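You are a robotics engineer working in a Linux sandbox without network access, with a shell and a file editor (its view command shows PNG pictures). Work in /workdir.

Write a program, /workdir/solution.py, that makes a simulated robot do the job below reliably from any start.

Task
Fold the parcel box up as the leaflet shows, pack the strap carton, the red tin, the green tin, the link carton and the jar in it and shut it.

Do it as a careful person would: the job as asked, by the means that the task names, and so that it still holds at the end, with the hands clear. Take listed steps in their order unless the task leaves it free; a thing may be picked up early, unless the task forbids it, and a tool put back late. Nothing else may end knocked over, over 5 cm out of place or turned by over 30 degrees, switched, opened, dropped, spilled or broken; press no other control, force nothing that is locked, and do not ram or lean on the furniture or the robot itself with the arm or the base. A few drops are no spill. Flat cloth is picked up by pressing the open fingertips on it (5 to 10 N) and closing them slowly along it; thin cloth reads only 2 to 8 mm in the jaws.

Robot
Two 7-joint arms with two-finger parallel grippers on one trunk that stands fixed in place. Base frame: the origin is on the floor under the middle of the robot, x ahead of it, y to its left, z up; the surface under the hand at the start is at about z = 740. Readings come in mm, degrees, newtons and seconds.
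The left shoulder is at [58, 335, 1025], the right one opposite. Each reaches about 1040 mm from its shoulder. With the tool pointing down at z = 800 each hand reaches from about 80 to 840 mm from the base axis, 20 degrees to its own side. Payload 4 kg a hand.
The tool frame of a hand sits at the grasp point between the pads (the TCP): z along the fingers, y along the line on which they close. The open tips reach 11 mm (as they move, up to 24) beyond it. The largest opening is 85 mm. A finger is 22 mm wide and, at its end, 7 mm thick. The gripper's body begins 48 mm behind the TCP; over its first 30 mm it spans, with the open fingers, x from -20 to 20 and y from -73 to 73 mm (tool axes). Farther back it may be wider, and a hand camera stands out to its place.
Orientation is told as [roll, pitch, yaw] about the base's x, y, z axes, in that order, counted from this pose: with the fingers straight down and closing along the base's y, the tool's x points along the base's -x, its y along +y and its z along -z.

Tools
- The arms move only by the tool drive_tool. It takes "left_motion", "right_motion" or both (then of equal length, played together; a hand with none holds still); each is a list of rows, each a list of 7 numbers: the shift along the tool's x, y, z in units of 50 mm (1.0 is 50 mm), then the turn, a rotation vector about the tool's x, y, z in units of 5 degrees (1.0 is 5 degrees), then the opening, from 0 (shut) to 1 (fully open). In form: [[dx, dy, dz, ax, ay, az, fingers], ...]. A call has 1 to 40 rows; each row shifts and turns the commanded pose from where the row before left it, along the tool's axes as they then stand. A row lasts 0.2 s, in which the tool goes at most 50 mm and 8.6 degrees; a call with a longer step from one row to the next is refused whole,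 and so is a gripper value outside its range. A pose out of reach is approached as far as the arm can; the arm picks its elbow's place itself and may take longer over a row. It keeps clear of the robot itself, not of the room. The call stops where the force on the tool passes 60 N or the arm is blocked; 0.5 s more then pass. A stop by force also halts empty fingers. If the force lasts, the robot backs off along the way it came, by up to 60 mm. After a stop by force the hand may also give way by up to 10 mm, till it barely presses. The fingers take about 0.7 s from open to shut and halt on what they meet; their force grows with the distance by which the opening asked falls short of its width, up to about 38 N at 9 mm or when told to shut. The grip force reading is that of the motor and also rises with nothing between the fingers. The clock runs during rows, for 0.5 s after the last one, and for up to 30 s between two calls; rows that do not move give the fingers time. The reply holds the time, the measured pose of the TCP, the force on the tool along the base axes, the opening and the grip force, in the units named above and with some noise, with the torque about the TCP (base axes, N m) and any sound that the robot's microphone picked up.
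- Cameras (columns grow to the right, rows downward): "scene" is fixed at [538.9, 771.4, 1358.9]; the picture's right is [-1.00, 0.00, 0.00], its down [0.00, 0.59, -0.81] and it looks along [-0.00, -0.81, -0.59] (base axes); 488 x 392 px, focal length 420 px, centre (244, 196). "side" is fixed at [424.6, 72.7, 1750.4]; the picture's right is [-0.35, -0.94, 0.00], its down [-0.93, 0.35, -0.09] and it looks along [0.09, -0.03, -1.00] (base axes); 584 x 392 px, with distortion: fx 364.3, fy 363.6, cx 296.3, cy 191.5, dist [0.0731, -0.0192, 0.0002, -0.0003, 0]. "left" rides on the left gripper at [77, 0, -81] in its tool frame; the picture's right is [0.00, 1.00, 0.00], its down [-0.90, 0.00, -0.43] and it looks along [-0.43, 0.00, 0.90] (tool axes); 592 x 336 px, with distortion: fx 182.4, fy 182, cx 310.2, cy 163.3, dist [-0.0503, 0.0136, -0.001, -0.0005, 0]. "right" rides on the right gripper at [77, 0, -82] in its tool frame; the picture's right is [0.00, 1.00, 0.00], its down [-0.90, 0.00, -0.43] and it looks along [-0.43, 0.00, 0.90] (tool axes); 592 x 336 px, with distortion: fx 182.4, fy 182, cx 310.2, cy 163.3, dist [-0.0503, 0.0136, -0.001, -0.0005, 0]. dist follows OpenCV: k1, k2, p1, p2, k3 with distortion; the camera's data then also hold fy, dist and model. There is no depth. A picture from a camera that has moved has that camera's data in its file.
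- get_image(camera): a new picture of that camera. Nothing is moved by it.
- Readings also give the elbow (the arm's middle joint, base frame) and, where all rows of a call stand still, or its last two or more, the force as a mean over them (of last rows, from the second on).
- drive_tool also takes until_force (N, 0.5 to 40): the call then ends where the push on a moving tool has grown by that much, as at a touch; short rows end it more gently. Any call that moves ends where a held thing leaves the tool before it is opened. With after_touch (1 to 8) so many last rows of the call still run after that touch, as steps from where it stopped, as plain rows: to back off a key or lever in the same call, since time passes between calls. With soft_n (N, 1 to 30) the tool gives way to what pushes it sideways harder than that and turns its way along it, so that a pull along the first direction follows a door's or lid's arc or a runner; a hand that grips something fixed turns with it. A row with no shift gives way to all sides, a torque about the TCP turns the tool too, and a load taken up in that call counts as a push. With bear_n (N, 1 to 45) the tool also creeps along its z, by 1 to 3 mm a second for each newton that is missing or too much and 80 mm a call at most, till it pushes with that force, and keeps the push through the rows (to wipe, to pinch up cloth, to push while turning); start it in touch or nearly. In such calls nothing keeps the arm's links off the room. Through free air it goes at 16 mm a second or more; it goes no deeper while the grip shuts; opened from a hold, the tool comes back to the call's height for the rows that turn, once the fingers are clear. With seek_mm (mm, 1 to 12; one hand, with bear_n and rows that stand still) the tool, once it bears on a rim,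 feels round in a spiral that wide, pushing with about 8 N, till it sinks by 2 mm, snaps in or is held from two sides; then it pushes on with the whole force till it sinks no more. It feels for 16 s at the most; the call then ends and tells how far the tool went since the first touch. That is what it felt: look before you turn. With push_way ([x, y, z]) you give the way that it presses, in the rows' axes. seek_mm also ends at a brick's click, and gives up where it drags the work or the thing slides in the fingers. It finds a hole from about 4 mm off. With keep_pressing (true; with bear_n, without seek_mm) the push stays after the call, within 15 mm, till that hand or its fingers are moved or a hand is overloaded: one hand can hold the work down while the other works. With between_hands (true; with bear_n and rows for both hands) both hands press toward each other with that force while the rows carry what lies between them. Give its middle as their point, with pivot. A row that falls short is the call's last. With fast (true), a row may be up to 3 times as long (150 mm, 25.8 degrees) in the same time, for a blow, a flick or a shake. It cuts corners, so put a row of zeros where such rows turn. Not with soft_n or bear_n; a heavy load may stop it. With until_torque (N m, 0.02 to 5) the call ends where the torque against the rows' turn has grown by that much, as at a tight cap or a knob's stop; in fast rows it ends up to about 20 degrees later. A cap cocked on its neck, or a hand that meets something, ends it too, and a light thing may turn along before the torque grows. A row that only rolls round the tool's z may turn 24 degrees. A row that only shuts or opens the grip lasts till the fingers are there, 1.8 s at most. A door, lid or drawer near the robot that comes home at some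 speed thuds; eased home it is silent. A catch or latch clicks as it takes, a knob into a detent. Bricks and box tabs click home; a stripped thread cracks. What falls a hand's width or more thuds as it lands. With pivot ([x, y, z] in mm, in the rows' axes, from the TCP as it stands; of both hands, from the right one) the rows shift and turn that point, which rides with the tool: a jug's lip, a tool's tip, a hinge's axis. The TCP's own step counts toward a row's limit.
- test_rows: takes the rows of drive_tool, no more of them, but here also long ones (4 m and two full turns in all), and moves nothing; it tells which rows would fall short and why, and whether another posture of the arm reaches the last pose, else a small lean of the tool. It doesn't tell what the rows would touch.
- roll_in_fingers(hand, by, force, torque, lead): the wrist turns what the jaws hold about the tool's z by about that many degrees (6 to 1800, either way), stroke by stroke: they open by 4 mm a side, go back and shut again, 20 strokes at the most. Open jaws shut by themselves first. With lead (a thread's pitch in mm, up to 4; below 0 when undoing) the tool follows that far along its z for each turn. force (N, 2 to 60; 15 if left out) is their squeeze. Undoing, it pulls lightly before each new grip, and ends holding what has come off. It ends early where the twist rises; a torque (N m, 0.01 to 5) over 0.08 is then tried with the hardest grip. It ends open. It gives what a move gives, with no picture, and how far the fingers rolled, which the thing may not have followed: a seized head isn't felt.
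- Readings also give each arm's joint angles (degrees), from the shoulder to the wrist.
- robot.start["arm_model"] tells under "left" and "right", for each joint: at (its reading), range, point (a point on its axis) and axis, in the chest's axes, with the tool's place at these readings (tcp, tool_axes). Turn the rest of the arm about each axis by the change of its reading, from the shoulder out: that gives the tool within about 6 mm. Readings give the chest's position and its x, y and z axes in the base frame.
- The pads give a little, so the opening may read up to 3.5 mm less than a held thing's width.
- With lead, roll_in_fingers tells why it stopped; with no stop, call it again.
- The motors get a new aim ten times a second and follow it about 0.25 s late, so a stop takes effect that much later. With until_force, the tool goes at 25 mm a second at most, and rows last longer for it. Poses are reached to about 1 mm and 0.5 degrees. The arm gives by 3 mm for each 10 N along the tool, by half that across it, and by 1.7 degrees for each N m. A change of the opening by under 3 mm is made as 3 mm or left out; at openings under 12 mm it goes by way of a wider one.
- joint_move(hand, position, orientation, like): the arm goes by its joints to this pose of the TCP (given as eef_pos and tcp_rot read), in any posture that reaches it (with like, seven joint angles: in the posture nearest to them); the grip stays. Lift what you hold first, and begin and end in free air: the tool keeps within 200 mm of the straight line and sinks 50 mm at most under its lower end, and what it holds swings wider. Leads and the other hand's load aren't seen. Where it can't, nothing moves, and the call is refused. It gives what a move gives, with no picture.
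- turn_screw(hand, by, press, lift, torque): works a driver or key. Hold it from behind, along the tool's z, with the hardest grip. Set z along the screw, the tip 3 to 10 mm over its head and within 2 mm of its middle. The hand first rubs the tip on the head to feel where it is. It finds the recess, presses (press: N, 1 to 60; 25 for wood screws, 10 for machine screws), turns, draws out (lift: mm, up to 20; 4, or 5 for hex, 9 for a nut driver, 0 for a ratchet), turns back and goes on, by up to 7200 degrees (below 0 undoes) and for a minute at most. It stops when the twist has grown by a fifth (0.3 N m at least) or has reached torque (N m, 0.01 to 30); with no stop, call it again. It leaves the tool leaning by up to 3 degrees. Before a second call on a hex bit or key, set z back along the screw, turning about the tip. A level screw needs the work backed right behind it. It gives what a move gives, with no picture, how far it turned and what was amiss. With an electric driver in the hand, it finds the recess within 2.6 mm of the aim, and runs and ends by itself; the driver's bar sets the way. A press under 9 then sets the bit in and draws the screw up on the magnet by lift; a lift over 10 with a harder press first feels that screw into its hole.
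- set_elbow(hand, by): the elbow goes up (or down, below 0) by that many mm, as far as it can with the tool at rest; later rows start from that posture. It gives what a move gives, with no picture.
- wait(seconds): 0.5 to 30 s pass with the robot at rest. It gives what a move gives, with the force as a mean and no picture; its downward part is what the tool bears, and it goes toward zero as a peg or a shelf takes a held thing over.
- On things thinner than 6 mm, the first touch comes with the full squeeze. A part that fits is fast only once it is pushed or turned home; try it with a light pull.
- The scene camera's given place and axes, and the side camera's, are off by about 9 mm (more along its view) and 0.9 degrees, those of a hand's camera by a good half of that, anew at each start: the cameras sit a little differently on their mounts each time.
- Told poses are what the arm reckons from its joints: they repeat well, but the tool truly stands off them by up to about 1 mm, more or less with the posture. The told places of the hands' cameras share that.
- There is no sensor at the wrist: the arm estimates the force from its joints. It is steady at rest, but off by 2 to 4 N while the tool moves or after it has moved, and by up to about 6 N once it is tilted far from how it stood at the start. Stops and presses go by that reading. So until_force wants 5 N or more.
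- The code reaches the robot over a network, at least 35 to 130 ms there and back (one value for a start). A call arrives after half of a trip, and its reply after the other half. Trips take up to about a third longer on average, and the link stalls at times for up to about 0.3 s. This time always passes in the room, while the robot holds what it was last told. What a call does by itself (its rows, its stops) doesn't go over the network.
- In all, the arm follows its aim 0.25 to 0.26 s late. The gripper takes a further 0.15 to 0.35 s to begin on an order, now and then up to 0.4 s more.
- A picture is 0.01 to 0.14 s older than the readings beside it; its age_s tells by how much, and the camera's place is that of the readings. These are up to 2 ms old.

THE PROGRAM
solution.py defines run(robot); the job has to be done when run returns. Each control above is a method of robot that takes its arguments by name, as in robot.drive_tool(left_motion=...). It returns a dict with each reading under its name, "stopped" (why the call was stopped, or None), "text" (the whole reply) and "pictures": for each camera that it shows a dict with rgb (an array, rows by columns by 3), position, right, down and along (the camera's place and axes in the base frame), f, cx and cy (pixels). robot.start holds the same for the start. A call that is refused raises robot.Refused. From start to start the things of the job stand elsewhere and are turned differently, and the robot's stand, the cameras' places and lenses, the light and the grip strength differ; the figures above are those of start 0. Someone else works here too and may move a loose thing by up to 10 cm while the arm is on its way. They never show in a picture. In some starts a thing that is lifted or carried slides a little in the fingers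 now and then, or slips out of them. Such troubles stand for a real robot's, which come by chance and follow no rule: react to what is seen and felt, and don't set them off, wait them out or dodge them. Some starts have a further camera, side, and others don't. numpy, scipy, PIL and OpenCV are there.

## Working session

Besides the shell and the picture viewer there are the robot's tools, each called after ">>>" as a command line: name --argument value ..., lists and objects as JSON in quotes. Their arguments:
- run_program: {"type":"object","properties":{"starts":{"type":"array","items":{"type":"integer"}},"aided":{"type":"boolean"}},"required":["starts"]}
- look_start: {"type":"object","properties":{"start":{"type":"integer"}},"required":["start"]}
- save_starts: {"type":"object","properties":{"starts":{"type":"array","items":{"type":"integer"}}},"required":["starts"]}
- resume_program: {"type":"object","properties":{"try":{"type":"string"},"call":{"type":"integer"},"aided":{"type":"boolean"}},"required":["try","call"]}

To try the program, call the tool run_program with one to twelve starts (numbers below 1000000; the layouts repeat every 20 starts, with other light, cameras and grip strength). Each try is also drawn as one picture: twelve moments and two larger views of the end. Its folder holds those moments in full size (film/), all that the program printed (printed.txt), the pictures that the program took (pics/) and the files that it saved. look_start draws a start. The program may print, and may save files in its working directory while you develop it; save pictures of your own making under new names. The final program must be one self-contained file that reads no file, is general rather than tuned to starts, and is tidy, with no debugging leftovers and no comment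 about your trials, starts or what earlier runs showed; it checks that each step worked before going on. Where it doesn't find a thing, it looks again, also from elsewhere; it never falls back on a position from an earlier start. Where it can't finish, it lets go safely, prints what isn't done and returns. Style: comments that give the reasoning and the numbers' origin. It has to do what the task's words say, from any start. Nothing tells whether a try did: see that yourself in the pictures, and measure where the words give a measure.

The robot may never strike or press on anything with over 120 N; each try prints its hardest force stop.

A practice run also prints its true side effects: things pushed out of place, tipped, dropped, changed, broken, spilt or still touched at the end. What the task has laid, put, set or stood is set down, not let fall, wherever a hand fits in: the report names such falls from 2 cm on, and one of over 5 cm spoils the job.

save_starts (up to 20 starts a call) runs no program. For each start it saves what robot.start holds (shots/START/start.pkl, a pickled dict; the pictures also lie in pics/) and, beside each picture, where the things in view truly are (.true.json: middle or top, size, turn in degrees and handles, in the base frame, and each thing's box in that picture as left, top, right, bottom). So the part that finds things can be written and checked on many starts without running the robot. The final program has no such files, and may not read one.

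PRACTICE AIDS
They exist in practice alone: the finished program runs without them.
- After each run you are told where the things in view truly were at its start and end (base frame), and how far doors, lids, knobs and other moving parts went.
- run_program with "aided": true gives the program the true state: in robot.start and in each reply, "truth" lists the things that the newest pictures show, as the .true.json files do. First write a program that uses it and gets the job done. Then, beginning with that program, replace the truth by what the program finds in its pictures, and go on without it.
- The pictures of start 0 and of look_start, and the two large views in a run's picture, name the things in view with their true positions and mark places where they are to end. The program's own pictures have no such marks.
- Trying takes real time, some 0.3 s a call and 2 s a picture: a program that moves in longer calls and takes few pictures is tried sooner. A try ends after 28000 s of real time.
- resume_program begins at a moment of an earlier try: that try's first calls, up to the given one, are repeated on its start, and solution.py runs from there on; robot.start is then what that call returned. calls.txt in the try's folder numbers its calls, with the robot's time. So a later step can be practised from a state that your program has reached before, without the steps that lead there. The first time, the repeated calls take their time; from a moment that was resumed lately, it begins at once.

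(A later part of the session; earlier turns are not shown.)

```bash
cd /workdir/w; cat p/b_vision.py; cat p/c_rig.py
```

```text
# ---------------------------------------------------------------------------------------------
# Pictures. Everything is compared on the table's plane: a picture is laid onto it, and a model
# is cast onto it from the camera's place like a shadow.
# ---------------------------------------------------------------------------------------------
class Grid:
    """A square of cells on the table; rows run along x and columns along y."""

    def __init__(self, centre, half, cell):
        self.cell, self.size = cell, int(2 * half / cell) + 1
        self.corner = np.array([centre[0] - half, centre[1] - half])
        self.z = centre[2]

    def points(self):
        steps = np.arange(self.size) * self.cell
        x, y = np.meshgrid(self.corner[0] + steps, self.corner[1] + steps, indexing="ij")
        return np.stack([x, y, np.full_like(x, self.z)], -1)

    def place(self, row, column):
        return np.array([*(self.corner + self.cell * np.array([row, column])), self.z])

    def read(self, layer, points, outside=0.0):
        index = (np.asarray(points)[..., :2] - self.corner) / self.cell
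        return map_coordinates(layer, np.moveaxis(index, -1, 0), order=1, cval=outside, output=float)

    def draw(self, shapes):
        """The union of the convex hulls of sets of points."""
        layer = np.zeros((self.size, self.size), np.uint8)
        for shape in shapes:
            corners = np.round((shape[:, 1::-1] - self.corner[::-1]) * 16 / self.cell).astype(np.int32)
            cv2.fillConvexPoly(layer, cv2.convexHull(corners), 1, shift=4)
        return layer


def cast(points, eye, z):
    """Where the rays from the eye through the points meet the plane at height z."""
    rays = points - eye
    return eye + rays * ((z - eye[2]) / np.minimum(rays[..., 2:], -1.0))


def peak(values, low, high):
    """The commonest value between two bounds."""
    counts, edges = np.histogram(values, np.arange(low, high, 0.02))
    return edges[np.argmax(np.convolve(counts, [1, 2, 3, 2, 1], "same"))] + 0.01


class View:
    """A picture and its camera. mount: how a hand's camera truly sits, as a shift and a turn."""

    def __init__(self, picture, table, mount=None, edge=None, gap=0.0):
        self.told = np.array(picture["position"], float)
        self.told_axes = np.array([picture[k] for k in ("right", "down", "along")], float).T
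        self.focal = np.array([picture["f"], picture.get("fy", picture["f"])], float)
        self.centre = np.array([picture["cx"], picture["cy"]], float)
        self.dist = np.array(picture.get("dist", np.zeros(5)), float)
        self.table, self.edge, self.mount = table, edge, np.zeros(6) if mount is None else mount
        # Colours as log ratios: a colour cast then only shifts them, and shade hardly does.
        red, green, blue = np.moveaxis(np.log(cv2.GaussianBlur(
            np.asarray(picture["rgb"], np.float32), (0, 0), 0.6) + 6), -1, 0)
        self.light = (red + green + blue) / 3
        warmth, tint = red - blue, green - (red + blue) / 2
        lit = self.light > np.log(45)
        # The table is the bluest large area, and the card is 0.6 to 1.1 warmer than that.
        bluest = np.percentile(warmth[lit], 2)
        cool = peak(warmth[lit], bluest - 0.05, bluest + 0.2)
        on_table = lit & (np.abs(warmth - cool) < 0.08)
        span = peak(warmth[lit] - cool, 0.52, 1.3) if np.mean(warmth[lit] > cool + 0.52) > 0.03 else 0.68
        self.warmth = (warmth - cool) / span        # table 0, white and grey about 0.4, card 1
        self.tint = (tint - np.median(tint[on_table])) / span
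        self.light -= np.median(self.light[on_table])
        if mount is not None:
            # Each finger, 114 mm from the lens, fills half a wedge at the bottom of a hand's picture.
            down, across = (np.indices(red.shape).T - self.centre[::-1]).T / self.focal[0]
            beyond = np.abs(across) - gap / 2 / 114
            self.warmth[(down > 0.1 + 0.6 * np.maximum(beyond - 0.1, 0)) & ((beyond > -0.04) | (down > 0.6))] = np.nan

    def camera(self, mount=None):
        mount = self.mount if mount is None else mount
        return self.told + self.told_axes @ mount[:3], self.told_axes @ turned(mount[3:], 1.0)

    @property
    def eye(self):
        return self.camera()[0]

    def pixels(self, points):
        eye, axes = self.camera()
        ray = (points - eye) @ axes
        x, y = np.moveaxis(ray[..., :2] / np.maximum(ray[..., 2:], 1e-3), -1, 0)
        k1, k2, p1, p2, k3 = self.dist
        r = np.minimum(x * x + y * y, 5.0)          # the lens formula holds only about the picture
        gain = 1 + r * (k1 + r * (k2 + r * k3))
        bent = np.stack([x * gain + 2 * p1 * x * y + p2 * (r + 2 * x * x),
                         y * gain + p1 * (r + 2 * y * y) + 2 * p2 * x * y], -1)
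        return np.clip(bent * self.focal + self.centre, -1e4, 1e4)

    def colours(self, points):
        """Warmth, tint and light at points of the room; NaN outside the picture."""
        uv = self.pixels(points).astype(np.float32)
        return [cv2.remap(layer.astype(np.float32), uv[..., 0], uv[..., 1], cv2.INTER_LINEAR,
                          borderValue=np.nan) for layer in (self.warmth, self.tint, self.light)]

    def kinds(self, points):
        """Two masks: where card shows, and where bare table does. Dark things are neither."""
        warmth, tint, light = self.colours(points)
        card = (warmth > 0.68) & (warmth < 2.1) & (np.abs(tint) < 0.3) & (light > -1.1)
        if self.edge is not None:                    # the floor has nearly the card's colour
            card &= points[..., 0] > self.edge(points[..., 1])
        bare = (warmth < 0.24) & (np.abs(tint) < 0.14) & (light > -0.8) & (light < 0.6)
        return card, bare

    def evidence(self, grid):
        card, bare = self.kinds(grid.points())
        return card.astype(np.float32) - bare

    def shadow(self, solids, grid):
        eye = self.eye
        return grid.draw([cast(solid, eye, grid.z) for solid in solids])


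def search(views, box, yaws, half):
    """The best place for the box's outline within a square, over a list of turns."""
    area, best = Grid(box.origin, half + 320, 4.0), (-np.inf, box)
    stamp = Grid(box.origin, 320, 4.0)
    seen = [view.evidence(area) for view in views]
    for turn in yaws:
        solids = box.but(turn=turn).solids()
        score = 0
        for view, evidence in zip(views, seen):
            inside = view.shadow(solids, stamp)
            # Card inside the outline counts, and so does bare table in a band around it.
            band = cv2.dilate(inside, np.ones((9, 9), np.uint8))
            score = score + cv2.matchTemplate(evidence, 2.0 * inside.astype(np.float32) - band, cv2.TM_CCORR)
        cell = np.unravel_index(np.argmax(score), score.shape)
        if score[cell] > best[0]:
            best = (score[cell], box.but(shift=np.array(cell) * 4.0 - half, turn=turn))
    return best[1]


def scan(views, box, name, angles):
    """The box with that angle of one crease which explains the pictures best.

    Where they tell nothing, the angle that was expected wins: each degree off it costs half a cell.
    """
    grid = Grid(box.world((0, 55, 0)), 330, 1.5)
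    seen = [view.evidence(grid) for view in views]
    tries = [box.but({name: float(a)}) for a in angles]
    scores = [sum((evidence * view.shadow(solids, grid)).sum() for view, evidence in zip(views, seen))
              for solids in (option.solids() for option in tries)]
    return tries[int(np.argmax(scores - 0.5 * np.abs(angles - box.angles.get(name, 0))))]


def edge_matches(view, box):
    """Pairs the box's outline with the card's edge in a picture.

    Gives the panels and flat places of the outline's points, the outward normals, the rays (in
    the camera's axes) on which the edge was seen, the size of a pixel there, and how many points
    had a clear view but no edge.
    """
    eye, axes = view.camera()
    grid = Grid(box.world((0, 55, 0)), 400, 1.0)
    inside = view.shadow(box.solids(), grid)
    low, high = (cast(box.carry(RIM_PANEL, RIM_PLACE + Z * z), eye, grid.z) for z in (0, CARD))
    along = cast(box.carry(RIM_PANEL, RIM_PLACE + RIM_ALONG), eye, grid.z) - low
    normal = np.cross(along, Z) / np.maximum(np.linalg.norm(along, axis=1, keepdims=True), 1e-6)
    normal *= np.where(grid.read(inside, low + 5 * normal) > grid.read(inside, low - 5 * normal), -1, 1)[:, None]
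    upper = np.sum((high - low) * normal, 1) > 0
    point = np.where(upper[:, None], high, low)
    keep = np.linalg.norm(along, axis=1) > 0.5
    for offset, wanted in ((-8, 1), (-3, 1), (2, 0), (5, 0), (9, 0)):
        keep &= np.abs(grid.read(inside, point + offset * normal) - wanted) < 0.3
    pixel = 1 / np.maximum(np.linalg.norm(view.pixels(point + normal) - view.pixels(point), axis=1), 1e-3)
    index = np.flatnonzero(keep & (pixel < 4))
    if not len(index):
        return None
    offsets = np.linspace(-10, 10, 41)
    across = point[index, None] + offsets[:, None] * normal[index, None]
    card, bare = view.kinds(across)
    warmth = np.nan_to_num(view.colours(across)[0])
    clear = (card | bare).sum(1) > 41 - 8 * pixel[index] - 3
    found = clear & card[:, :4].all(1) & bare[:, -4:].all(1)
    missed = int(np.sum(clear & ((card.sum(1) > 32) | (bare.sum(1) > 32)) & ~found))
    step = np.clip(np.argmax(warmth < 0.5, 1), 1, None)
    before, after = (warmth[np.arange(len(index)), k] for k in (step - 1, step))
    offset = offsets[step - 1] + 0.5 * (before - 0.5) / np.maximum(before - after, 1e-6)
    index, offset = index[found], offset[found]
    rays = (point[index] + offset[:, None] * normal[index] - eye) @ axes
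    flat = RIM_PLACE[index] + Z * CARD * upper[index, None]
    return RIM_PANEL[index], flat, normal[index], rays, pixel[index], missed


def fit(views, box, slack=(), calibrate=False):
    """Fits the box's outline to the card's edges. Gives the box and the share of edge that agrees.

    slack names the creases that may move, each with how far (a standard deviation). With
    calibrate the views' mounts are fitted too, in place.
    """
    slack = dict(slack)
    mounts = list({id(view.mount): view.mount for view in views}.values()) if calibrate else []
    # The mounts are told to about 5 mm and 0.5 degrees.
    spread = np.array([30, 30, 10, *slack.values(), *[5, 5, 5, 0.5, 0.5, 0.5] * len(mounts)], float)
    guess = np.concatenate([np.zeros(3 + len(slack)), *mounts])

    def unpack(v):
        angles = {name: box.angles.get(name, 0) + d for name, d in zip(slack, v[3:])}
        return box.but(angles, v[:2], v[2]), dict(zip(map(id, mounts), v[3 + len(slack):].reshape(-1, 6)))

    def errors(v, pairs):
        model, sits = unpack(v)
        parts = []
        for view, (panel, flat, normal, rays, pixel, _) in pairs:
            eye, axes = view.camera(sits.get(id(view.mount)))
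            gap = cast(eye + rays @ axes.T, eye, view.table) - cast(model.carry(panel, flat), eye, view.table)
            parts.append(np.sum(gap * normal, 1) / pixel)
        return np.concatenate(parts)

    for width in (3.0, 1.5, 0.8, 0.6):              # pixels; errors beyond it count less and less
        pairs = [(view, match) for view in views if (match := edge_matches(view, unpack(guess)[0]))]
        if sum(len(match[0]) for _, match in pairs) < 30:
            return box, 0.0
        for _ in range(2):
            error = errors(guess, pairs)
            slope = np.stack([(errors(guess + 0.01 * d, pairs) - error) / 0.01 for d in np.eye(len(guess))], 1)
            weighted = slope.T / (1 + (error / width) ** 2)
            guess = guess - np.linalg.solve(weighted @ slope + np.diag(spread ** -2), weighted @ error + guess / spread ** 2)
        for mount in mounts:
            mount[:] = unpack(guess)[1][id(mount)]
    error = errors(guess, pairs)
    return unpack(guess)[0], np.sum(np.abs(error) < 1.5) / (len(error) + sum(match[5] for _, match in pairs))


# ---------------------------------------------------------------------------------------------
# The arms.
# ---------------------------------------------------------------------------------------------
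DOWN = np.diag([-1.0, 1.0, -1.0])        # the tool's axes at roll, pitch and yaw 0
STROKE = 85.3                            # the jaws' largest opening
CAMERA_OUT, CAMERA_UP = 77.0, 105.0      # the hand camera, from the shut fingertips
WRIST = 309.5                            # from the TCP back to the wrist, by the arm model
NEAREST, FARTHEST = 262.0, 712.0         # shoulder to wrist; the elbow's ends are at 243 and 735


def tip_length(gap):
    """How far the fingertips lie beyond the TCP: they swing on links, from 24 mm shut to 11 open."""
    return 24.1 - 0.535 * (65.9 - np.sqrt(66.6 ** 2 - (9.6 + gap / 2) ** 2))


class Pose:
    """A hand by the middle of its fingertips, the heading of its camera, its lean and its gap.

    lean is a horizontal vector: the way in which the tool's top leans, and by how many degrees.
    """

    def __init__(self, tip, camera, lean=(0, 0, 0), gap=0.0):
        self.tip, self.camera, self.gap = np.array(tip, float), float(camera), float(gap)
        self.lean = np.array([lean[0], lean[1], 0.0])
        self.axes = turned(np.cross(Z, self.lean), 1.0) @ turned(Z, camera + 180) @ DOWN
        self.tcp = self.tip - self.axes[:, 2] * tip_length(self.gap)

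    @classmethod
    def of(cls, tcp, axes, gap):
        up = -axes[:, 2]
        lean = level(heading(up)) * np.degrees(np.arccos(np.clip(up[2], -1, 1)))
        camera = heading(turned(np.cross(Z, lean), -1.0) @ axes[:, 0])
        return cls(tcp - up * tip_length(gap), camera, lean, gap)

    def but(self, shift=(0, 0, 0), z=None, **changes):
        tip = self.tip + shift
        if z is not None:
            tip[2] = z
        return Pose(**{"tip": tip, "camera": self.camera, "lean": self.lean, "gap": self.gap, **changes})

    def opened(self, gap):
        """The same place of the hand, with another gap."""
        return Pose.of(self.tcp, self.axes, gap)

    @property
    def wrist(self):
        return self.tcp - self.axes[:, 2] * WRIST


class Rig:
    """Turns way points into rows. It keeps the commanded poses, since rows count from those."""

    def __init__(self, robot):
        self.robot, self.last, self.clicks = robot, robot.start, 0
        chest, axes = np.array(self.last["chest position"]), np.array(self.last["chest axes"])
        self.shoulder = {h: chest + np.array(self.last["arm_model"][h]["point"][1]) @ axes for h in HANDS}
        self.aim = {h: self.pose(h, min(self.gap(h), STROKE)) for h in HANDS}

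    def gap(self, hand):
        return max(float(self.last[hand + "_finger_gap"]), 0.0)

    def pose(self, hand, gap=None):
        """The measured pose, with the tips where they are at the given gap (else the one asked)."""
        axes = Rotation.from_euler("xyz", self.last[hand + "_tcp_rot"], degrees=True).as_matrix() @ DOWN
        return Pose.of(np.array(self.last[hand + "_eef_pos"], float), axes, self.aim[hand].gap if gap is None else gap)

    def lag(self, hand):
        """How far the hand stands off its commanded pose: a finer sense of touch than the force."""
        return self.pose(hand).tip - self.aim[hand].tip

    def force(self, hand):
        return np.array(self.last.get(hand + "_mean force", self.last[hand + "_ft_force"]), float)

    def span(self, hand, pose):
        return float(np.linalg.norm(pose.wrist - self.shoulder[hand]))

    def in_reach(self, hand, pose):
        """The pose, moved level toward the shoulder or away from it if the elbow's range asks for that."""
        outward = level(heading(pose.wrist - self.shoulder[hand]))
        for _ in range(150):
            span = self.span(hand, pose)
            if NEAREST <= span <= FARTHEST:
                break
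            pose = pose.but(np.sign(NEAREST - span) * 3 * outward)
        return pose

    def drift(self, hand):
        """How far the elbow is beside the line from shoulder to wrist, and the first joint turned off it.

        Left alone, both grow with the hand's turns, till the elbow meets a wall or the joint its end.
        """
        arm = heading(self.aim[hand].wrist - self.shoulder[hand])
        aside = (np.array(self.last[hand + "_elbow"]) - self.shoulder[hand]) @ level(arm + 90)
        return abs(aside), abs(self.last[hand + "_joint angles"][0] + SIGN[hand] * arm)

    def set_posture(self, hand):
        """Undoes the drift by a move of the joints. The tool may swing out, so it needs room."""
        pose, (aside, twist) = self.aim[hand], self.drift(hand)
        arm = heading(pose.wrist - self.shoulder[hand])
        if aside > 60 or twist > 45:
            self.last = self.robot.joint_move(
                hand=hand, position=pose.tcp.tolist(),
                orientation=Rotation.from_matrix(pose.axes @ DOWN).as_euler("xyz", degrees=True).tolist(),
                like=[-SIGN[hand] * arm, 15, 0, 105, 0, 60, -SIGN[hand] * wrap(pose.camera - arm)])
            self.aim[hand] = self.pose(hand)

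    def wait(self, seconds):
        self.last = self.robot.wait(seconds=seconds)

    def move(self, hand, *way, step=40.0, still=0, laden=False, **options):
        """Takes a hand through way points, in rows of at most step mm and 8 degrees.

        A stop or a pose out of reach raises Hitch, except for a stop that the options ask for.
        """
        rows, ends, now = [], [], self.aim[hand]
        for goal in way:
            turn = Rotation.from_matrix(now.axes.T @ goal.axes).as_rotvec(degrees=True)
            count = int(max(np.linalg.norm(goal.tcp - now.tcp) / step, np.linalg.norm(turn) / 8)) + 1
            for k in range(count):
                shift = (goal.tcp - now.tcp) @ now.axes @ turned(turn, k / count) / count
                rows.append([*map(float, shift / 50), *map(float, turn / count / 5),
                             float(np.clip(goal.gap / STROKE, 0, 1))])
            ends.append(len(rows))
            now = goal
        rows += [[0.0] * 6 + rows[-1][6:]] * still
        other = OTHER[hand]
        for first in range(0, len(rows), 40):
            part, holding, push = rows[first:first + 40], self.aim[other], np.linalg.norm(self.force(other))
            self.last = self.robot.drive_tool(**{hand + "_motion": part}, **options)
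            text = self.last["text"]
            self.clicks += text.count("click")
            stop = self.last["stopped"] or ("out of reach" in text and "a pose is out of reach")
            if not stop:
                continue
            # The robot then counts on from where the hand is. Where it does so for the other too,
            # that one no longer presses.
            row = min(int(found[1]), len(part)) if (found := re.search(r"stopped in row (\d+)", text)) else len(part)
            self.aim[hand] = self.pose(hand, part[row - 1][6] * STROKE)
            if other + " hand" in stop or push > max(12, 2 * np.linalg.norm(self.last[other + "_ft_force"])):
                self.aim[other] = self.pose(other)
            if "until_force" in options and "as much as was asked" in stop:
                return
            if laden or "left the tool" not in stop:
                raise Hitch(stop)
            # Card that had touched both fingers was taken for a load; both hands just go on.
            if self.aim[other] is not holding:
                self.move(other, holding, step=4, still=1)
            rest = [goal for goal, end in zip(way, ends) if end >= first + row] or way[-1:]
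            return self.move(hand, *rest, step=step, still=still, **options)
        self.aim[hand] = now

    def fly(self, hand, goal, height, **options):
        """Takes a hand up to a height, over, and down to a goal.

        The wrist's roll ends where the camera would face the arm's own elbow, so the hand turns
        the way round that doesn't pass there.
        """
        if self.drift(hand)[0] > 80:
            self.last = self.robot.set_elbow(hand=hand, by=300)      # at its highest it is over that line
        start = self.aim[hand]
        roll = -SIGN[hand] * self.last[hand + "_joint angles"][6]
        arm = [heading(pose.wrist - self.shoulder[hand]) - 8 * SIGN[hand] for pose in (start, goal)]
        first = arm[0] + roll + wrap(start.camera - arm[0] - roll)
        last = arm[1] + wrap(goal.camera - arm[1])
        a, b = (pose.but(z=max(pose.tip[2], height)) for pose in (start, goal))
        count = int(max(abs(last - first) / 60, np.linalg.norm(b.tip - a.tip) / 120)) + 1
        way = [Pose(a.tip + (b.tip - a.tip) * t, first + (last - first) * t, a.lean + (b.lean - a.lean) * t,
                    b.gap if t else a.gap) for t in np.linspace(0, 1, count + 1)]
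        self.move(hand, *[self.in_reach(hand, pose) for pose in way], goal, **options)
```

```bash
cd /workdir/w; cat p/d_job.py; cat mk; cat dev.py; cat lifts.py; cat lq; cat dv.py
```

```text
# ---------------------------------------------------------------------------------------------
# Finding the box.
# ---------------------------------------------------------------------------------------------
TABLE = 740.0                            # as the task tells it; a touch checks it
LOW = 40.0                               # fingertips under this height may meet one of the things
TRIES = 5
SIDES = (-1, 1)


def across(y):
    """A wall shows against the table only from across the box, so there is an outlook on each side."""
    return [(-70, y, 0), (70, y, 0)]


class Frame:
    """The box's axes as one hand sees them: x is mirrored, if need be, to point to that hand's side."""

    def __init__(self, box, side):
        self.box, self.side = box, side
        self.hand = "left" if side * sind(box.yaw) > 0 else "right"
        self.other = OTHER[self.hand]
        self.ahead = 90 if sind(box.yaw) < 0 else 270      # the heading that leads away from the robot

    @classmethod
    def of(cls, box, hand):
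        return cls(box, 1 if SIGN[hand] * sind(box.yaw) > 0 else -1)

    def way(self, angle):
        """The heading in the base frame of a heading in this one."""
        return self.box.yaw + (angle if self.side > 0 else 180 - angle)

    def point(self, x, y, z=0.0):
        return self.box.world((self.side * x, y, z))

    def local(self, point):
        return self.box.local(point) * [self.side, 1, 1]

    def pose(self, x, y, z, camera, *leans, gap=0.0):
        """leans: pairs of degrees and the heading toward which the tool's top leans."""
        lean = sum((tilt * level(self.way(toward)) for tilt, toward in leans), np.zeros(3))
        return Pose(self.point(x, y, z), self.way(camera), lean, gap)


class Room:
    """The table's near edge, and how far each place on the table is from anything but the box."""

    def __init__(self, views, box):
        self.grid = Grid((560, 0, box.origin[2]), 560, 4.0)
        points = self.grid.points()
        bare, own = np.zeros((2, self.grid.size, self.grid.size), bool)
        for view in views:
            card, table = view.kinds(points)
            bare |= table
            own |= cv2.dilate(view.shadow(box.solids(), self.grid) & card, np.ones((3, 3), np.uint8)) > 0
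        own |= self.grid.draw(box.solids()) > 0
        # The near edge: the line that meets the first bare cells of most columns, and has none before it.
        solid = cv2.morphologyEx(bare.astype(np.uint8), cv2.MORPH_OPEN, np.ones((5, 5), np.uint8))
        columns = np.flatnonzero(solid.any(0))
        x, y = points[solid.argmax(0)[columns], columns, :2].T
        lines = np.array([(slope, ahead) for slope in np.linspace(-0.2, 0.2, 41) for ahead in range(100, 500, 2)])
        beyond = x - lines[:, :1] * y - lines[:, 1:]
        self.edge = np.poly1d(lines[np.argmax(np.sum(np.maximum(1 - np.abs(beyond) / 8, 0) - (beyond < -8), 1))])
        taken = ~bare & ~own & (self.inside(points) > 8)
        # Specks under 12 mm are noise. What is over 75 mm across may be tall: a leaflet, or a wall.
        self.to_any, self.to_tall = (self.grid.cell * cv2.distanceTransform(1 - cv2.morphologyEx(
            taken.astype(np.uint8), cv2.MORPH_OPEN, np.ones((cells, cells), np.uint8)), cv2.DIST_L2, 5)
            for cells in (3, 19))

    def inside(self, points):
        """How far points lie beyond the near edge."""
        return points[..., 0] - self.edge(points[..., 1])

    def clearance(self, points, tall=False):
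        return self.grid.read(self.to_tall if tall else self.to_any, np.atleast_2d(points))


class Eyes:
    """Moves the hands through free air, takes pictures with them and keeps track of the box."""

    def __init__(self, rig):
        self.rig, self.table = rig, TABLE
        self.mounts = {h: np.zeros(6) for h in HANDS}
        self.box = self.room = None
        self.doubts = {}                             # creases under work, with the range they may be in
        self.outlooks = across(20)                   # from where those creases show: x, y and camera heading
        self.ceiling = 110.0                         # fingertips at this height clear the whole box

    def nearer_hand(self, y=0.0):
        """The hand on whose side of the robot a point of the box's middle line lies."""
        return "left" if self.box.world((0, y, 0))[1] > 0 else "right"

    def travel(self, hand, goal, height=None):
        """Through free air to a pose. The arm's error there is taken out for the moves that follow."""
        self.rig.fly(hand, goal.but(z=max(goal.tip[2], self.table + LOW)), self.table + (height or self.ceiling), still=1)
        if goal.tip[2] < self.table + LOW:
            self.descend(hand, goal)
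        error = np.linalg.norm(self.rig.lag(hand))
        if error > 3 and np.linalg.norm(self.rig.force(hand)) > 10:
            raise Hitch("something is in the hand's way")
        if error > 1.2:
            self.rig.aim[hand] = self.rig.pose(hand)
            self.rig.move(hand, goal)

    def descend(self, hand, goal, force=15):
        """Down to where a loose thing may have been put meanwhile, and so by touch."""
        self.rig.move(hand, goal, step=8, still=1, until_force=force)
        if self.rig.last["stopped"]:
            raise Hitch("a finger came down on something")

    def lift(self, hand):
        """Lets go of any card and takes the hand off the work along its fingers, so that it drags nothing."""
        if self.rig.aim[hand].tip[2] < self.table + self.ceiling - 1:
            here = self.rig.pose(hand)
            if self.rig.gap(hand) > here.gap + 1.5:
                here = here.but(gap=min(self.rig.gap(hand) + 22, STROKE))
                self.rig.move(hand, here, still=4)
            self.rig.move(hand, here.but(-15 * here.axes[:, 2]), step=8)

    def withdraw(self, hand):
        """Parks a hand at its own side, out of the other's way and view."""
        goal = Pose((380, 440 * SIGN[hand], self.table + 220), 0)
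        if np.linalg.norm(self.rig.aim[hand].tip - goal.tip) > 20:
            self.lift(hand)
            self.rig.fly(hand, goal, self.table + self.ceiling)
            self.rig.set_posture(hand)

    def picture(self, hand):
        picture = self.rig.robot.get_image(camera=hand)["pictures"][hand]
        return View(picture, self.table, self.mounts[hand], self.room and self.room.edge, self.rig.gap(hand))

    def look(self, hand, spot, camera=0.0, height=320.0):
        """A picture from about above a spot, or from as near to that as the arm gets."""
        # The camera looks 25 degrees toward the fingers, so it stands back a little.
        pose = Pose(np.array([*spot[:2], self.table + height - CAMERA_UP])
                    + level(camera) * (0.22 * height - CAMERA_OUT), camera)
        self.rig.fly(hand, self.rig.in_reach(hand, pose), self.table + self.ceiling, still=3)
        return self.picture(hand)                    # the still rows: a picture may be 0.14 s old

    def survey(self):
        """Finds the flat blank, feels for the table and calibrates both hand cameras."""
        views = [View(picture, TABLE) for picture in self.rig.last["pictures"].values()]
        for hand in HANDS:
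            self.rig.set_posture(hand)
        for attempt in range(TRIES):
            self.box = search(views, Box((520, 0, self.table), 0), np.arange(0, 360, 5), 300)
            near = self.nearer_hand()
            self.withdraw(OTHER[near])
            if not attempt:
                self.feel_table(near)
            views = []
            for hand in (near, OTHER[near]):
                self.mounts[hand][:] = 0
                self.withdraw(OTHER[hand])
                # Views from all round and from two heights tell the mount from the blank's place.
                for camera, height in ((0, 330), (-100, 250), (-170, 330), (80, 280)):
                    views.append(self.look(hand, self.box.world((0, 55, 0)), camera * SIGN[hand], height))
            self.box, share = fit(views, search(views, self.box, np.arange(-6, 7, 2), 40), calibrate=True)
            if share > 0.9:
                self.room = Room(views, self.box)
                return
            views = views[-4:]
        raise Hitch("the blank was not found")

    def map_room(self):
        """Looks to both sides of the box for what stands there now."""
        views = []
        for hand in HANDS:
            self.withdraw(OTHER[hand])
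            views += [self.look(hand, self.box.world((0, 50, 0)) + Y * SIGN[hand] * out, camera * SIGN[hand], 380)
                      for out, camera in ((150, -90), (40, 0))]
        self.room = Room(views, self.box)

    def feel_table(self, hand):
        above = Pose(self.box.world((0, 0, 30)), 0)
        self.travel(hand, above)
        self.rig.move(hand, above.but(-Z * 55), step=5, until_force=12)
        felt = self.rig.pose(hand).tip[2] - CARD
        self.rig.move(hand, above, step=10, still=3)
        self.rig.aim[hand] = self.rig.pose(hand)     # the stop left the commanded pose a little off
        if abs(felt - TABLE) > 2.5:                  # the arm's own error is over 1 mm
            self.table = self.box.origin[2] = felt

    def read(self, views):
        """Fits the box to pictures: where it was, else near there, else wherever it may have been pushed."""
        best = (self.box, 0.0)
        for reach, turns in ((0, ()), (20, range(-6, 7, 3)), (140, range(-40, 41, 5))):
            box = search(views, self.box, turns, reach)
            for _ in range(2):
                for name, (low, high) in self.doubts.items():
                    box = scan(views, box, name, np.arange(low, high + 1, 3))
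                slack = {name: 4.0 if name in self.doubts else 1.5 for name, angle in box.angles.items() if angle}
                box, share = fit(views, box, slack)
            best = max(best, (box, share), key=lambda found: found[1])
            if best[1] > 0.93:
                break
        return best

    def locate(self):
        """Brings the box's place and angles up to date, looking again from elsewhere if need be."""
        hand = self.nearer_hand()
        self.lift(hand)
        self.withdraw(OTHER[hand])
        views = []
        for turn, higher in ((0, 190), (-60, 230), (50, 260)):
            views += [self.look(hand, Frame.of(self.box, hand).point(x, y), (camera + turn) * SIGN[hand],
                                self.ceiling + higher)
                      for x, y, camera in self.outlooks]
            box, share = self.read(views)
            if share > 0.8:
                break
        if share < 0.55:
            raise Hitch("the box was not found")
        self.box = box
#!/bin/bash
# mk [run ckN [extra python line]] : writes the dev stub
ck=None; pre="j.survey(),"
if [ -n "$1" ]; then ck="'$(ls -d /workdir/runs/$1*)/ck$2.pkl'"; pre=""; grep "^STEP $2 " $(ls -d /workdir/runs/$1*)/log.txt; fi
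python3 /workdir/w/build.py
cat > /workdir/solution.py <<F
import sys; sys.path.insert(0,'/workdir/w')
from dv import *
import dv
def run(robot):
    j=make(robot,Packer,$ck)
    $3
    guard(j,lambda:(${pre}j.fold(),j.pack()))
F
import numpy as np, pickle, time
from scipy.spatial.transform import Rotation as Rot, Slerp
np.set_printoptions(precision=1,suppress=True,linewidth=200)
R0=np.diag([-1.,1,-1])
def rpy2R(r): return Rot.from_euler('xyz',r,degrees=True).as_matrix()@R0
def R2rpy(R): return Rot.from_matrix(R@R0).as_euler('xyz',degrees=True)
def rot(axis,deg):
    a=np.array(axis,float); return Rot.from_rotvec(a/np.linalg.norm(a)*np.radians(deg)).as_matrix()
X,Y,Z=np.eye(3)
class Rig:
    def __init__(s,robot):
        s.r=robot; s.last=robot.start; s.cmd={}; s.g={}; s.n=0
        for h in ('left','right'):
            s.sync(h); s.g[h]=min(1,s.last[h+'_finger_gap']/85.)
    def pose(s,h): return np.array(s.last[h+'_eef_pos'],float),rpy2R(s.last[h+'_tcp_rot'])
    def sync(s,h): s.cmd[h]=s.pose(h)
    def force(s,h): return np.array(s.last.get(h+'_mean force',s.last[h+'_ft_force']))
    def rows(s,h,way,step,turn):
        p,R=s.cmd[h]; g=s.g[h]; segs=[]
        for w in way:
            q=np.array(w[0],float) if w[0] is not None else p; Q=w[1] if len(w)>1 and w[1] is not None else R; k=w[2] if len(w)>2 and w[2] is not None else g
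            n=max(1,int(np.ceil(max(np.linalg.norm(q-p)/step,np.degrees(Rot.from_matrix(R.T@Q).magnitude())/turn)-1e-6)))
            segs.append((p,R,g,q,Q,k,n)); p,R,g=q,Q,k
        return segs
    def go(s,left=None,right=None,step=40,turn=8,still=0,**kw):
        W={h:w for h,w in (('left',left),('right',right)) if w is not None}
        S={h:s.rows(h,w,step,turn) for h,w in W.items()}
        m=max(len(v) for v in S.values()); rows={h:[] for h in W}
        for i in range(m):
            n=max(v[i][6] for v in S.values() if i<len(v))
            for h,v in S.items():
                if i>=len(v): rows[h]+=[[0,0,0,0,0,0,v[-1][5]]]*n; continue
                p,R,g,q,Q,k,_=v[i]; rv=Rot.from_matrix(R.T@Q).as_rotvec()/n
                for j in range(n):
                    Rj=R@Rot.from_rotvec(rv*j).as_matrix()
                    rows[h].append([float(a) for a in (*(Rj.T@(q-p)/n/50),*(np.degrees(rv)/5),k)])
        for h,v in S.items():
            rows[h]+=[[0,0,0,0,0,0,v[-1][5]]]*still
            s.cmd[h]=(v[-1][3],v[-1][4]); s.g[h]=v[-1][5]
        N=len(next(iter(rows.values())))
        for i in range(0,N,40):
            s.last=s.r.drive_tool(**{h+'_motion':r[i:i+40] for h,r in rows.items()},**kw); s.n+=1
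            extra=[l for l in s.last['text'].split('\n') if not l.startswith(('time_s','left_','right_','chest','left joints','right joints'))]
            if extra: print('  TXT',extra)
            if s.last['stopped']:
                for h in W: s.sync(h)
                if 'left the tool' in s.last['stopped']: return s.go(**{h:[(v[-1][3],v[-1][4],v[-1][5])] for h,v in S.items()},step=step,turn=turn,still=still,**kw)
                break
        return s.last
    def jm(s,h,p,R,**kw):
        s.last=s.r.joint_move(hand=h,position=[float(a) for a in p],orientation=[float(a) for a in R2rpy(R)],**kw); s.sync(h); s.n+=1
    def pic(s,c,name=None):
        r=s.r.get_image(camera=c); s.n+=1; s.truth=r.get('truth'); p=r['pictures'][c]
        if name: pickle.dump(dict(p,pose={h:s.pose(h) for h in ('left','right')},truth=s.truth),open(name+'.pkl','wb'))
        return p
    def say(s,tag=''):
        print(tag,s.n,'t',s.last['time_s'],*[f"{h[0]}: err{s.pose(h)[0]-s.cmd[h][0]} z{s.pose(h)[0][2]:.1f} F{s.force(h)} g{s.last[h+'_finger_gap']}" for h in ('left','right')], s.last.get('sound',''))
LOC={'left side':(-128.1,0),'right side':(128.1,0),'front wall':(0,-90.9),'back wall':(0,90.9)}
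def angles(truth):
    return {t['name'][11:]:t['now'] for t in truth if 'moves' in t}
def boxpose(truth):
    T={t['name']:t for t in truth}; b=T['parcel box']
    return np.array([*b['centre'][:2],740.]),rot(Z,b['yaw'])

def fitbox(truth):
    T={t['name']:t for t in truth}; b=T['parcel box']
    L={'parcel box':(0,0),'parcel box left side':(-128,0),'parcel box right side':(128,0),'parcel box front wall':(0,-90.7),'parcel box back wall':(0,90.7),'parcel box lid':(0,176.3),'parcel box lid flap':(0,257.3),'parcel box left back ear':(-128,90.2),'parcel box right back ear':(128,90.2),'parcel box left front ear':(-128,-92.8),'parcel box right front ear':(128,-92.8),'parcel box left lid wing':(-118.3,179),'parcel box right lid wing':(118.3,179)}
    A=np.array([L[n] for n in T if n in L]); P=np.array([T[n]['centre'][:2] for n in T if n in L])
    a=A-A.mean(0); p=P-P.mean(0); th=np.degrees(np.arctan2((a[:,0]*p[:,1]-a[:,1]*p[:,0]).sum(),(a*p).sum()))
    B=rot(Z,th); c=P.mean(0)-B[:2,:2]@A.mean(0)
    return np.array([*c,740.]),B
def st(g,tag='',cams=('side',)):
    A={}
    for c in cams:
        g.pic(c); A.update(angles(g.truth)); b=[t for t in g.truth if t['name']=='parcel box']
    print(tag,'|',[(t['centre'],t['yaw'],t['tilt']) for t in b],{k:v for k,v in A.items() if abs(v)>0.6})

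import os
def save(g,name,**kw):
    pickle.dump(dict(cmd=g.cmd,g=g.g,n=g.n,**kw),open(f'/workdir/w/ck_{name}.pkl','wb')); print('CHECKPOINT',name,os.path.basename(os.getcwd()),g.n)
def load(g,name):
    d=pickle.load(open(f'/workdir/w/ck_{name}.pkl','rb')); g.cmd=d['cmd']; g.g=d['g']; g.n=d['n']; return d
def reach(g):
    "how far the tips lie beyond the TCP at opening g (0..1)"
    s=np.array([0,.25,.5,.75,1]); return float(np.interp(g,s,[24.1,23.3,21,17,11]))

def project(p,P):
    d=np.asarray(P,float)-p['position']; z=d@p['along']; x=d@p['right']/z; y=d@p['down']/z
    if 'dist' in p:
        k1,k2,p1,p2,k3=p['dist']; r=x*x+y*y; f=1+r*(k1+r*(k2+r*k3))
        x,y=x*f+2*p1*x*y+p2*(r+2*x*x),y*f+p1*(r+2*y*y)+2*p2*x*y
    return np.stack([p['f']*x+p['cx'],p.get('fy',p['f'])*y+p['cy']],-1)
import pickle,glob,sys,re,numpy as np
from sol import *
for d in sorted(glob.glob('/workdir/runs/'+sys.argv[1]+'*')):
    J=pickle.load(open(d+'/J.pkl','rb')); steps=[(int(l.split()[3]),' '.join(l.split()[5:])) for l in open(d+'/log.txt') if l.startswith('STEP')]
    out=[]
    for h in HANDS:
        P=[]
        for n,k,s in J:
            A=Rotation.from_euler('xyz',s[h][3],degrees=True).as_matrix()@DOWN; p=Pose.of(np.array(s[h][2]),A,0); P.append((n,k,p.tip-Z*(740+lowest(p)),p))
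        for i in range(1,len(P)-5):
            if P[i+4][1]=='wait' and P[i][2][2]<2.5 and np.linalg.norm(P[i][3].lean)<22:
                o=P[i][2]-P[i+2][2]; o[2]=0; o/=np.linalg.norm(o); sh=np.array([58,335*SIGN[h],0]); r=P[i][2]-sh; r[2]=0
                st=[s for c,s in steps if c<=P[i][0]][-1]
                out.append((P[i][0],f"{st[8:]:14s} {h[0]} r={np.linalg.norm(r):.0f} cos={o@r/np.linalg.norm(r):+.2f} z:"+' '.join(f'{P[i+k][2][2]:5.1f}' for k in range(4))+'  in:'+' '.join(f'{(P[i][2]-P[i+k][2])@o:5.1f}' for k in range(1,4))))
    print(d[-11:]); 
    for n,s in sorted(out): print('  ',n,s)
#!/bin/bash
# short logs of run N: only trouble, with the step it belongs to
for d in $(ls -d /workdir/runs/$1*); do echo "== $d"; python3 - $d <<'F'
import sys,re
step=None;last=''
for l in open(sys.argv[1]+'/log.txt').read().split('\n'):
    if l.startswith('STEP'): step=l; continue
    if 'held thing left the tool' in l and step and 'packing' not in step: continue
    if 'hardest press' in l and 'leant' not in l and 'stopped' not in l: continue
    if 'as far as the arm can: row 1' in l and 'stopped' not in l or 'changed by as much as was asked' in l or 'heard: click' in l: continue
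    bad=any(k in l for k in('HITCH','RETRY','FAILED','TXT','END'))
    m=re.search(r'share ([\d.]+) box .* err \[\s*(\S+)\s+(\S+)\s*\] (\S+)',l)
    if m and 'packing' not in (step or '') and (float(m[1])<0.85 or max(abs(float(m[2])),abs(float(m[3])))>3 or abs(float(m[4]))>1.5): bad=True
    m=re.search(r'inbox \S+ (\w+) off \[\s*(\S+)\s+(\S+)\s*\]',l)
    if m and (m[1]!='True' or max(abs(float(m[2])),abs(float(m[3])))>4): bad=True
    if bad:
        if step and 'END' not in l: print(step); step=None
        if 'RETRY' in l and last: print(last[:150])
        print(re.sub(r'File "/workdir/w/sol.py", ','',l)[:260]); last=''
    elif l.strip(): last=l
F
done
"dev wrapper: records pictures and truth, checkpoints, logs"
import sys,pickle,os,traceback,numpy as np
sys.path.insert(0,'/workdir/w')
import sol, dev
from sol import *
np.set_printoptions(precision=1,suppress=True,linewidth=200)
class Spy:
    def __init__(s,robot): s.r=robot; s.start=robot.start; s.Refused=robot.Refused; s.n=0; s.pics=[]; s.J=[]; s.T={}; s.note(robot.start); s.job=None
    def note(s,r):
        s.fresh={t['name']:t for t in r.get('truth',[])}; s.T.update(s.fresh)
    def __getattr__(s,k):
        f=getattr(s.r,k)
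        def g(**kw):
            s.n+=1; r=f(**kw)
            if k=='get_image':
                s.note(r); j=s.job
                s.pics.append(dict(r['pictures'][kw['camera']],cam=kw['camera'],truth=r.get('truth'),n=s.n,mount=j and j.mounts.get(kw['camera'],np.zeros(6)).copy(),box=j and j.box and j.box.but(),aim=j and dict(j.rig.aim)))
            else:
                s.J.append((s.n,k,{h:(r[h+'_joint angles'],r[h+'_elbow'],r[h+'_eef_pos'],r[h+'_tcp_rot']) for h in HANDS}))
                x=[l for l in r['text'].split('\n') if not l.startswith(('time_s','left_','right_','chest','left joints','right joints','stops so far','hardest press'))]
                if x: log('   TXT',s.n,' / '.join(x)[:230])
            return r
        return g
    def dump(s): pickle.dump(s.pics,open('pics.pkl','wb')); pickle.dump(s.J,open('J.pkl','wb'))
LOG=[]; HIDE=['back ear']
def log(*a): LOG.append(' '.join(str(x) for x in a)); open('log.txt','w').write('\n'.join(LOG)+'\n')
def short(n): return (n if isinstance(n,str) else ''.join(w[0] for w in n[0].split()).upper()+'-+'[n[1]>0])
def tname(n):
    if isinstance(n,str): return 'parcel box '+{'front':'front wall','top':'wall top','inner':'inner wall','back':'back wall','lid':'lid','flap':'lid flap'}[n]
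    return 'parcel box '+('right ' if n[1]>0 else 'left ')+{'wing':'lid wing'}.get(n[0],n[0])
def state(j,spy,only=None):
    b=j.box; t=spy.fresh.get('parcel box'); s=f'box {b.origin[:2]} {b.yaw:.1f}'
    if t: s+=f" err {b.local(t['centre'])[:2]} {wrap(t['yaw']-b.yaw):.1f}"
    for n,a in b.angles.items():
        tr=spy.fresh.get(tname(n))
        if (only and n in only) or (tr and abs(tr['now']-a)>4): s+=f" {short(n)}={a:.0f}({tr['now']:.0f})" if tr else f" {short(n)}={a:.0f}"
    return s
def make(robot,cls,ck=None):
    spy=Spy(robot); j=cls(Rig(spy)); spy.job=j; j.spy=spy; j.skip=0
    if ck:
        d=pickle.load(open(ck,'rb')); j.__dict__.update(d['job']); j.rig.aim=d['aim']; spy.n=d['n']; j.skip=d['k']
    j.k=0
    read,attempt=j.read,j.attempt
    def read2(views,*a,**k):
        doubts=j.doubts; b,s=read(views,*a,**k); old=j.box; j.box=b; log(f'  pic{len(spy.pics)-1} n{spy.n} share {s:.2f}',state(j,spy,doubts)); j.box=old; return b,s
    def attempt2(what,step,*a):
        j.k+=1
        if j.k<=j.skip: return
        pickle.dump(dict(job={k:v for k,v in j.__dict__.items() if k not in('rig','spy','skip','k') and not callable(v) and k!='views'},aim=j.rig.aim,n=spy.n,k=j.k-1),open(f'ck{j.k}.pkl','wb'))
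        log(f'STEP {j.k} call {spy.n} t={j.rig.last["time_s"]:.0f}',what,[x for x in a if isinstance(x,int)])
        def step2(*b):
            if b[-1]: log(' RETRY',b[-1])
            try: return step(*b)
            except Hitch as e: log(' HITCH',e,[l.strip() for l in traceback.format_exc().split('\n') if 'sol.py' in l][-4:-1]); raise
        return attempt(what,step2,*a)
    j.read,j.attempt=read2,attempt2
    if hasattr(j,'packed'): j.packed={[t for t in THINGS if t.name==k.name][0]:v for k,v in j.packed.items()}
    def tr(th,foot,yaw):
        t=spy.T.get(th.name); return f"{foot[:2]} {yaw:.0f}"+(f" err {(foot-t['centre'])[:2]} {0 if th.round else wrap(2*(yaw-t['yaw']))/2:.0f} tilt {t['tilt']} z {t['foot_top_z'][0]-740:.0f}" if t else '')
    if hasattr(j,'find'):
        find,plan,inb=j.find,j.plan,j.in_box
        def find2(th,n): r=find(th,n); log('  find',tr(th,*r)); return r
        def plan2(th,f,y): r=plan(th,f,y); log('  plan',f[:2],r); return r
        def inb2(th,v):
            r=inb(th,v); t=spy.fresh.get(th.name); log(f'  inbox pic{len(spy.pics)-1}',bool(r),t and f"off {j.box.local(t['centre'])[:2]-th.place} {round(wrap(2*(t['yaw']-j.box.yaw-th.turn))/2)*(not th.round)} tilt {t['tilt']}"); return r
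        j.find,j.plan,j.in_box=find2,plan2,inb2
        me=Thing.measure
        def me2(th,v,f,y): r=me(th,v,f,y); log(f'  measure pic{len(spy.pics)-1}',tr(th,*r)); return r
        if not hasattr(Thing,'spied'): Thing.measure=me2; Thing.spied=1
    return j
def guard(j,f):
    try: f()
    except Hitch as e: log('FAILED',e); print('FAILED',e)
    finally: j.spy.dump()
    try:
        for h in HANDS: j.withdraw(h)
    except Hitch as e: log('HITCH at end',e)
    log('END',j.rig.last['time_s'])
def peek(j,tag,frame=None,cams=('scene',),hands=HANDS):
    "true angles, box place and forces now"
    T={}
    for c in cams:
        r=j.spy.get_image(camera=c); T.update({t['name']:t for t in r.get('truth',[])})
    b=frame.box if frame else j.box; t=T.get('parcel box'); s=f'  {tag} n{j.spy.n}'
    for h in hands:
        p=j.rig.pose(h).tip; F=j.rig.force(h)@turned(Z,b.yaw); L=b.local(p)
        if frame: L=L*[frame.side,1,1]; F=F*[frame.side,1,1]
        if L[2]<140: s+=f' {h[0]}{L} F{F}'+(f' g{j.rig.gap(h):.1f}' if j.rig.gap(h)>2 else '')
    if t: s+=f" | {b.local(t['centre'])} {wrap(t['yaw']-b.yaw):.1f} t{t['tilt']}"
    for n in PATTERN:
        if n!='base' and n[0]!='tab':
            tr=T.get(tname(n))
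            if tr and abs(tr['now'])>1 and n[0] not in HIDE: s+=f" {short(n)}={tr['now']:.0f}"
    log(s)
def trace(j,frame,want=lambda p:p[2]<70,split=3,cams=('scene',),limit=None):
    mv=j.rig.move; n0=j.spy.n
    def move(h,*w,**k):
        if not want(frame.local(w[-1].tip)): return mv(h,*w,**k)
        parts=[[p] for p in w] if len(w)<=split else [w]
        for p in parts:
            mv(h,*p,**k); peek(j,frame.local(p[-1].tip),frame,cams)
        if limit and j.spy.n>n0+limit: raise SystemExit
    j.rig.move=move
def upto(j,f):
    def stop(*a): raise SystemExit
    j.locate=stop
    try: f()
    except SystemExit: pass
    except Hitch as e: log('HITCH',e)
def tucktrace(j,cams=('scene',)):
    tf=j.tuck_flap
    def t2(frame):
        mv=j.rig.move; dv_hide=HIDE[:]; HIDE[:]=['back ear','front ear','side','wing']
        trace(j,frame,want=lambda p:abs(p[0])<20 and p[2]<140,split=10,cams=cams)
        try: tf(frame)
        finally: j.rig.move=mv
    j.tuck_flap=t2
def forces(j,lo,hi):
    spy=j.spy; r=spy.r
    class W:
        def __getattr__(s,k):
            f=getattr(r,k)
            if not callable(f) or k=='Refused': return f
            def g(**kw):
                x=f(**kw)
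                if lo<=spy.n<=hi and k!='get_image': log('   F',spy.n,[q for q in kw],*[(h[0],np.round(x[h+'_ft_force']),x.get(h+'_mean force'),round(x[h+'_eef_pos'][2],1),x[h+'_finger_gap'],x[h+'_finger_force']) for h in HANDS],x['stopped'])
                return x
            return g
    spy.r=W()
def offset_tuck(j,dy):
    tf=j.tuck_flap; done=[]
    def t2(frame):
        if not done: j.box=j.box.but(shift=-dy*level(j.box.yaw+90)); frame=Frame(j.box,frame.side); done.append(1)
        tf(frame)
    j.tuck_flap=t2
def flaptrace(j):
    cr=j.crease; HIDE[:]=['back ear','front ear','side','wing','f','t','i']
    def c2(hand,name,*a):
        frame=Frame.of(j.box,hand); mv=j.rig.move
        trace(j,frame,want=lambda p:p[2]<45,split=13)
        try: cr(hand,name,*a)
        finally: j.rig.move=mv; j.spy.dump(); raise SystemExit
    j.crease=c2
```

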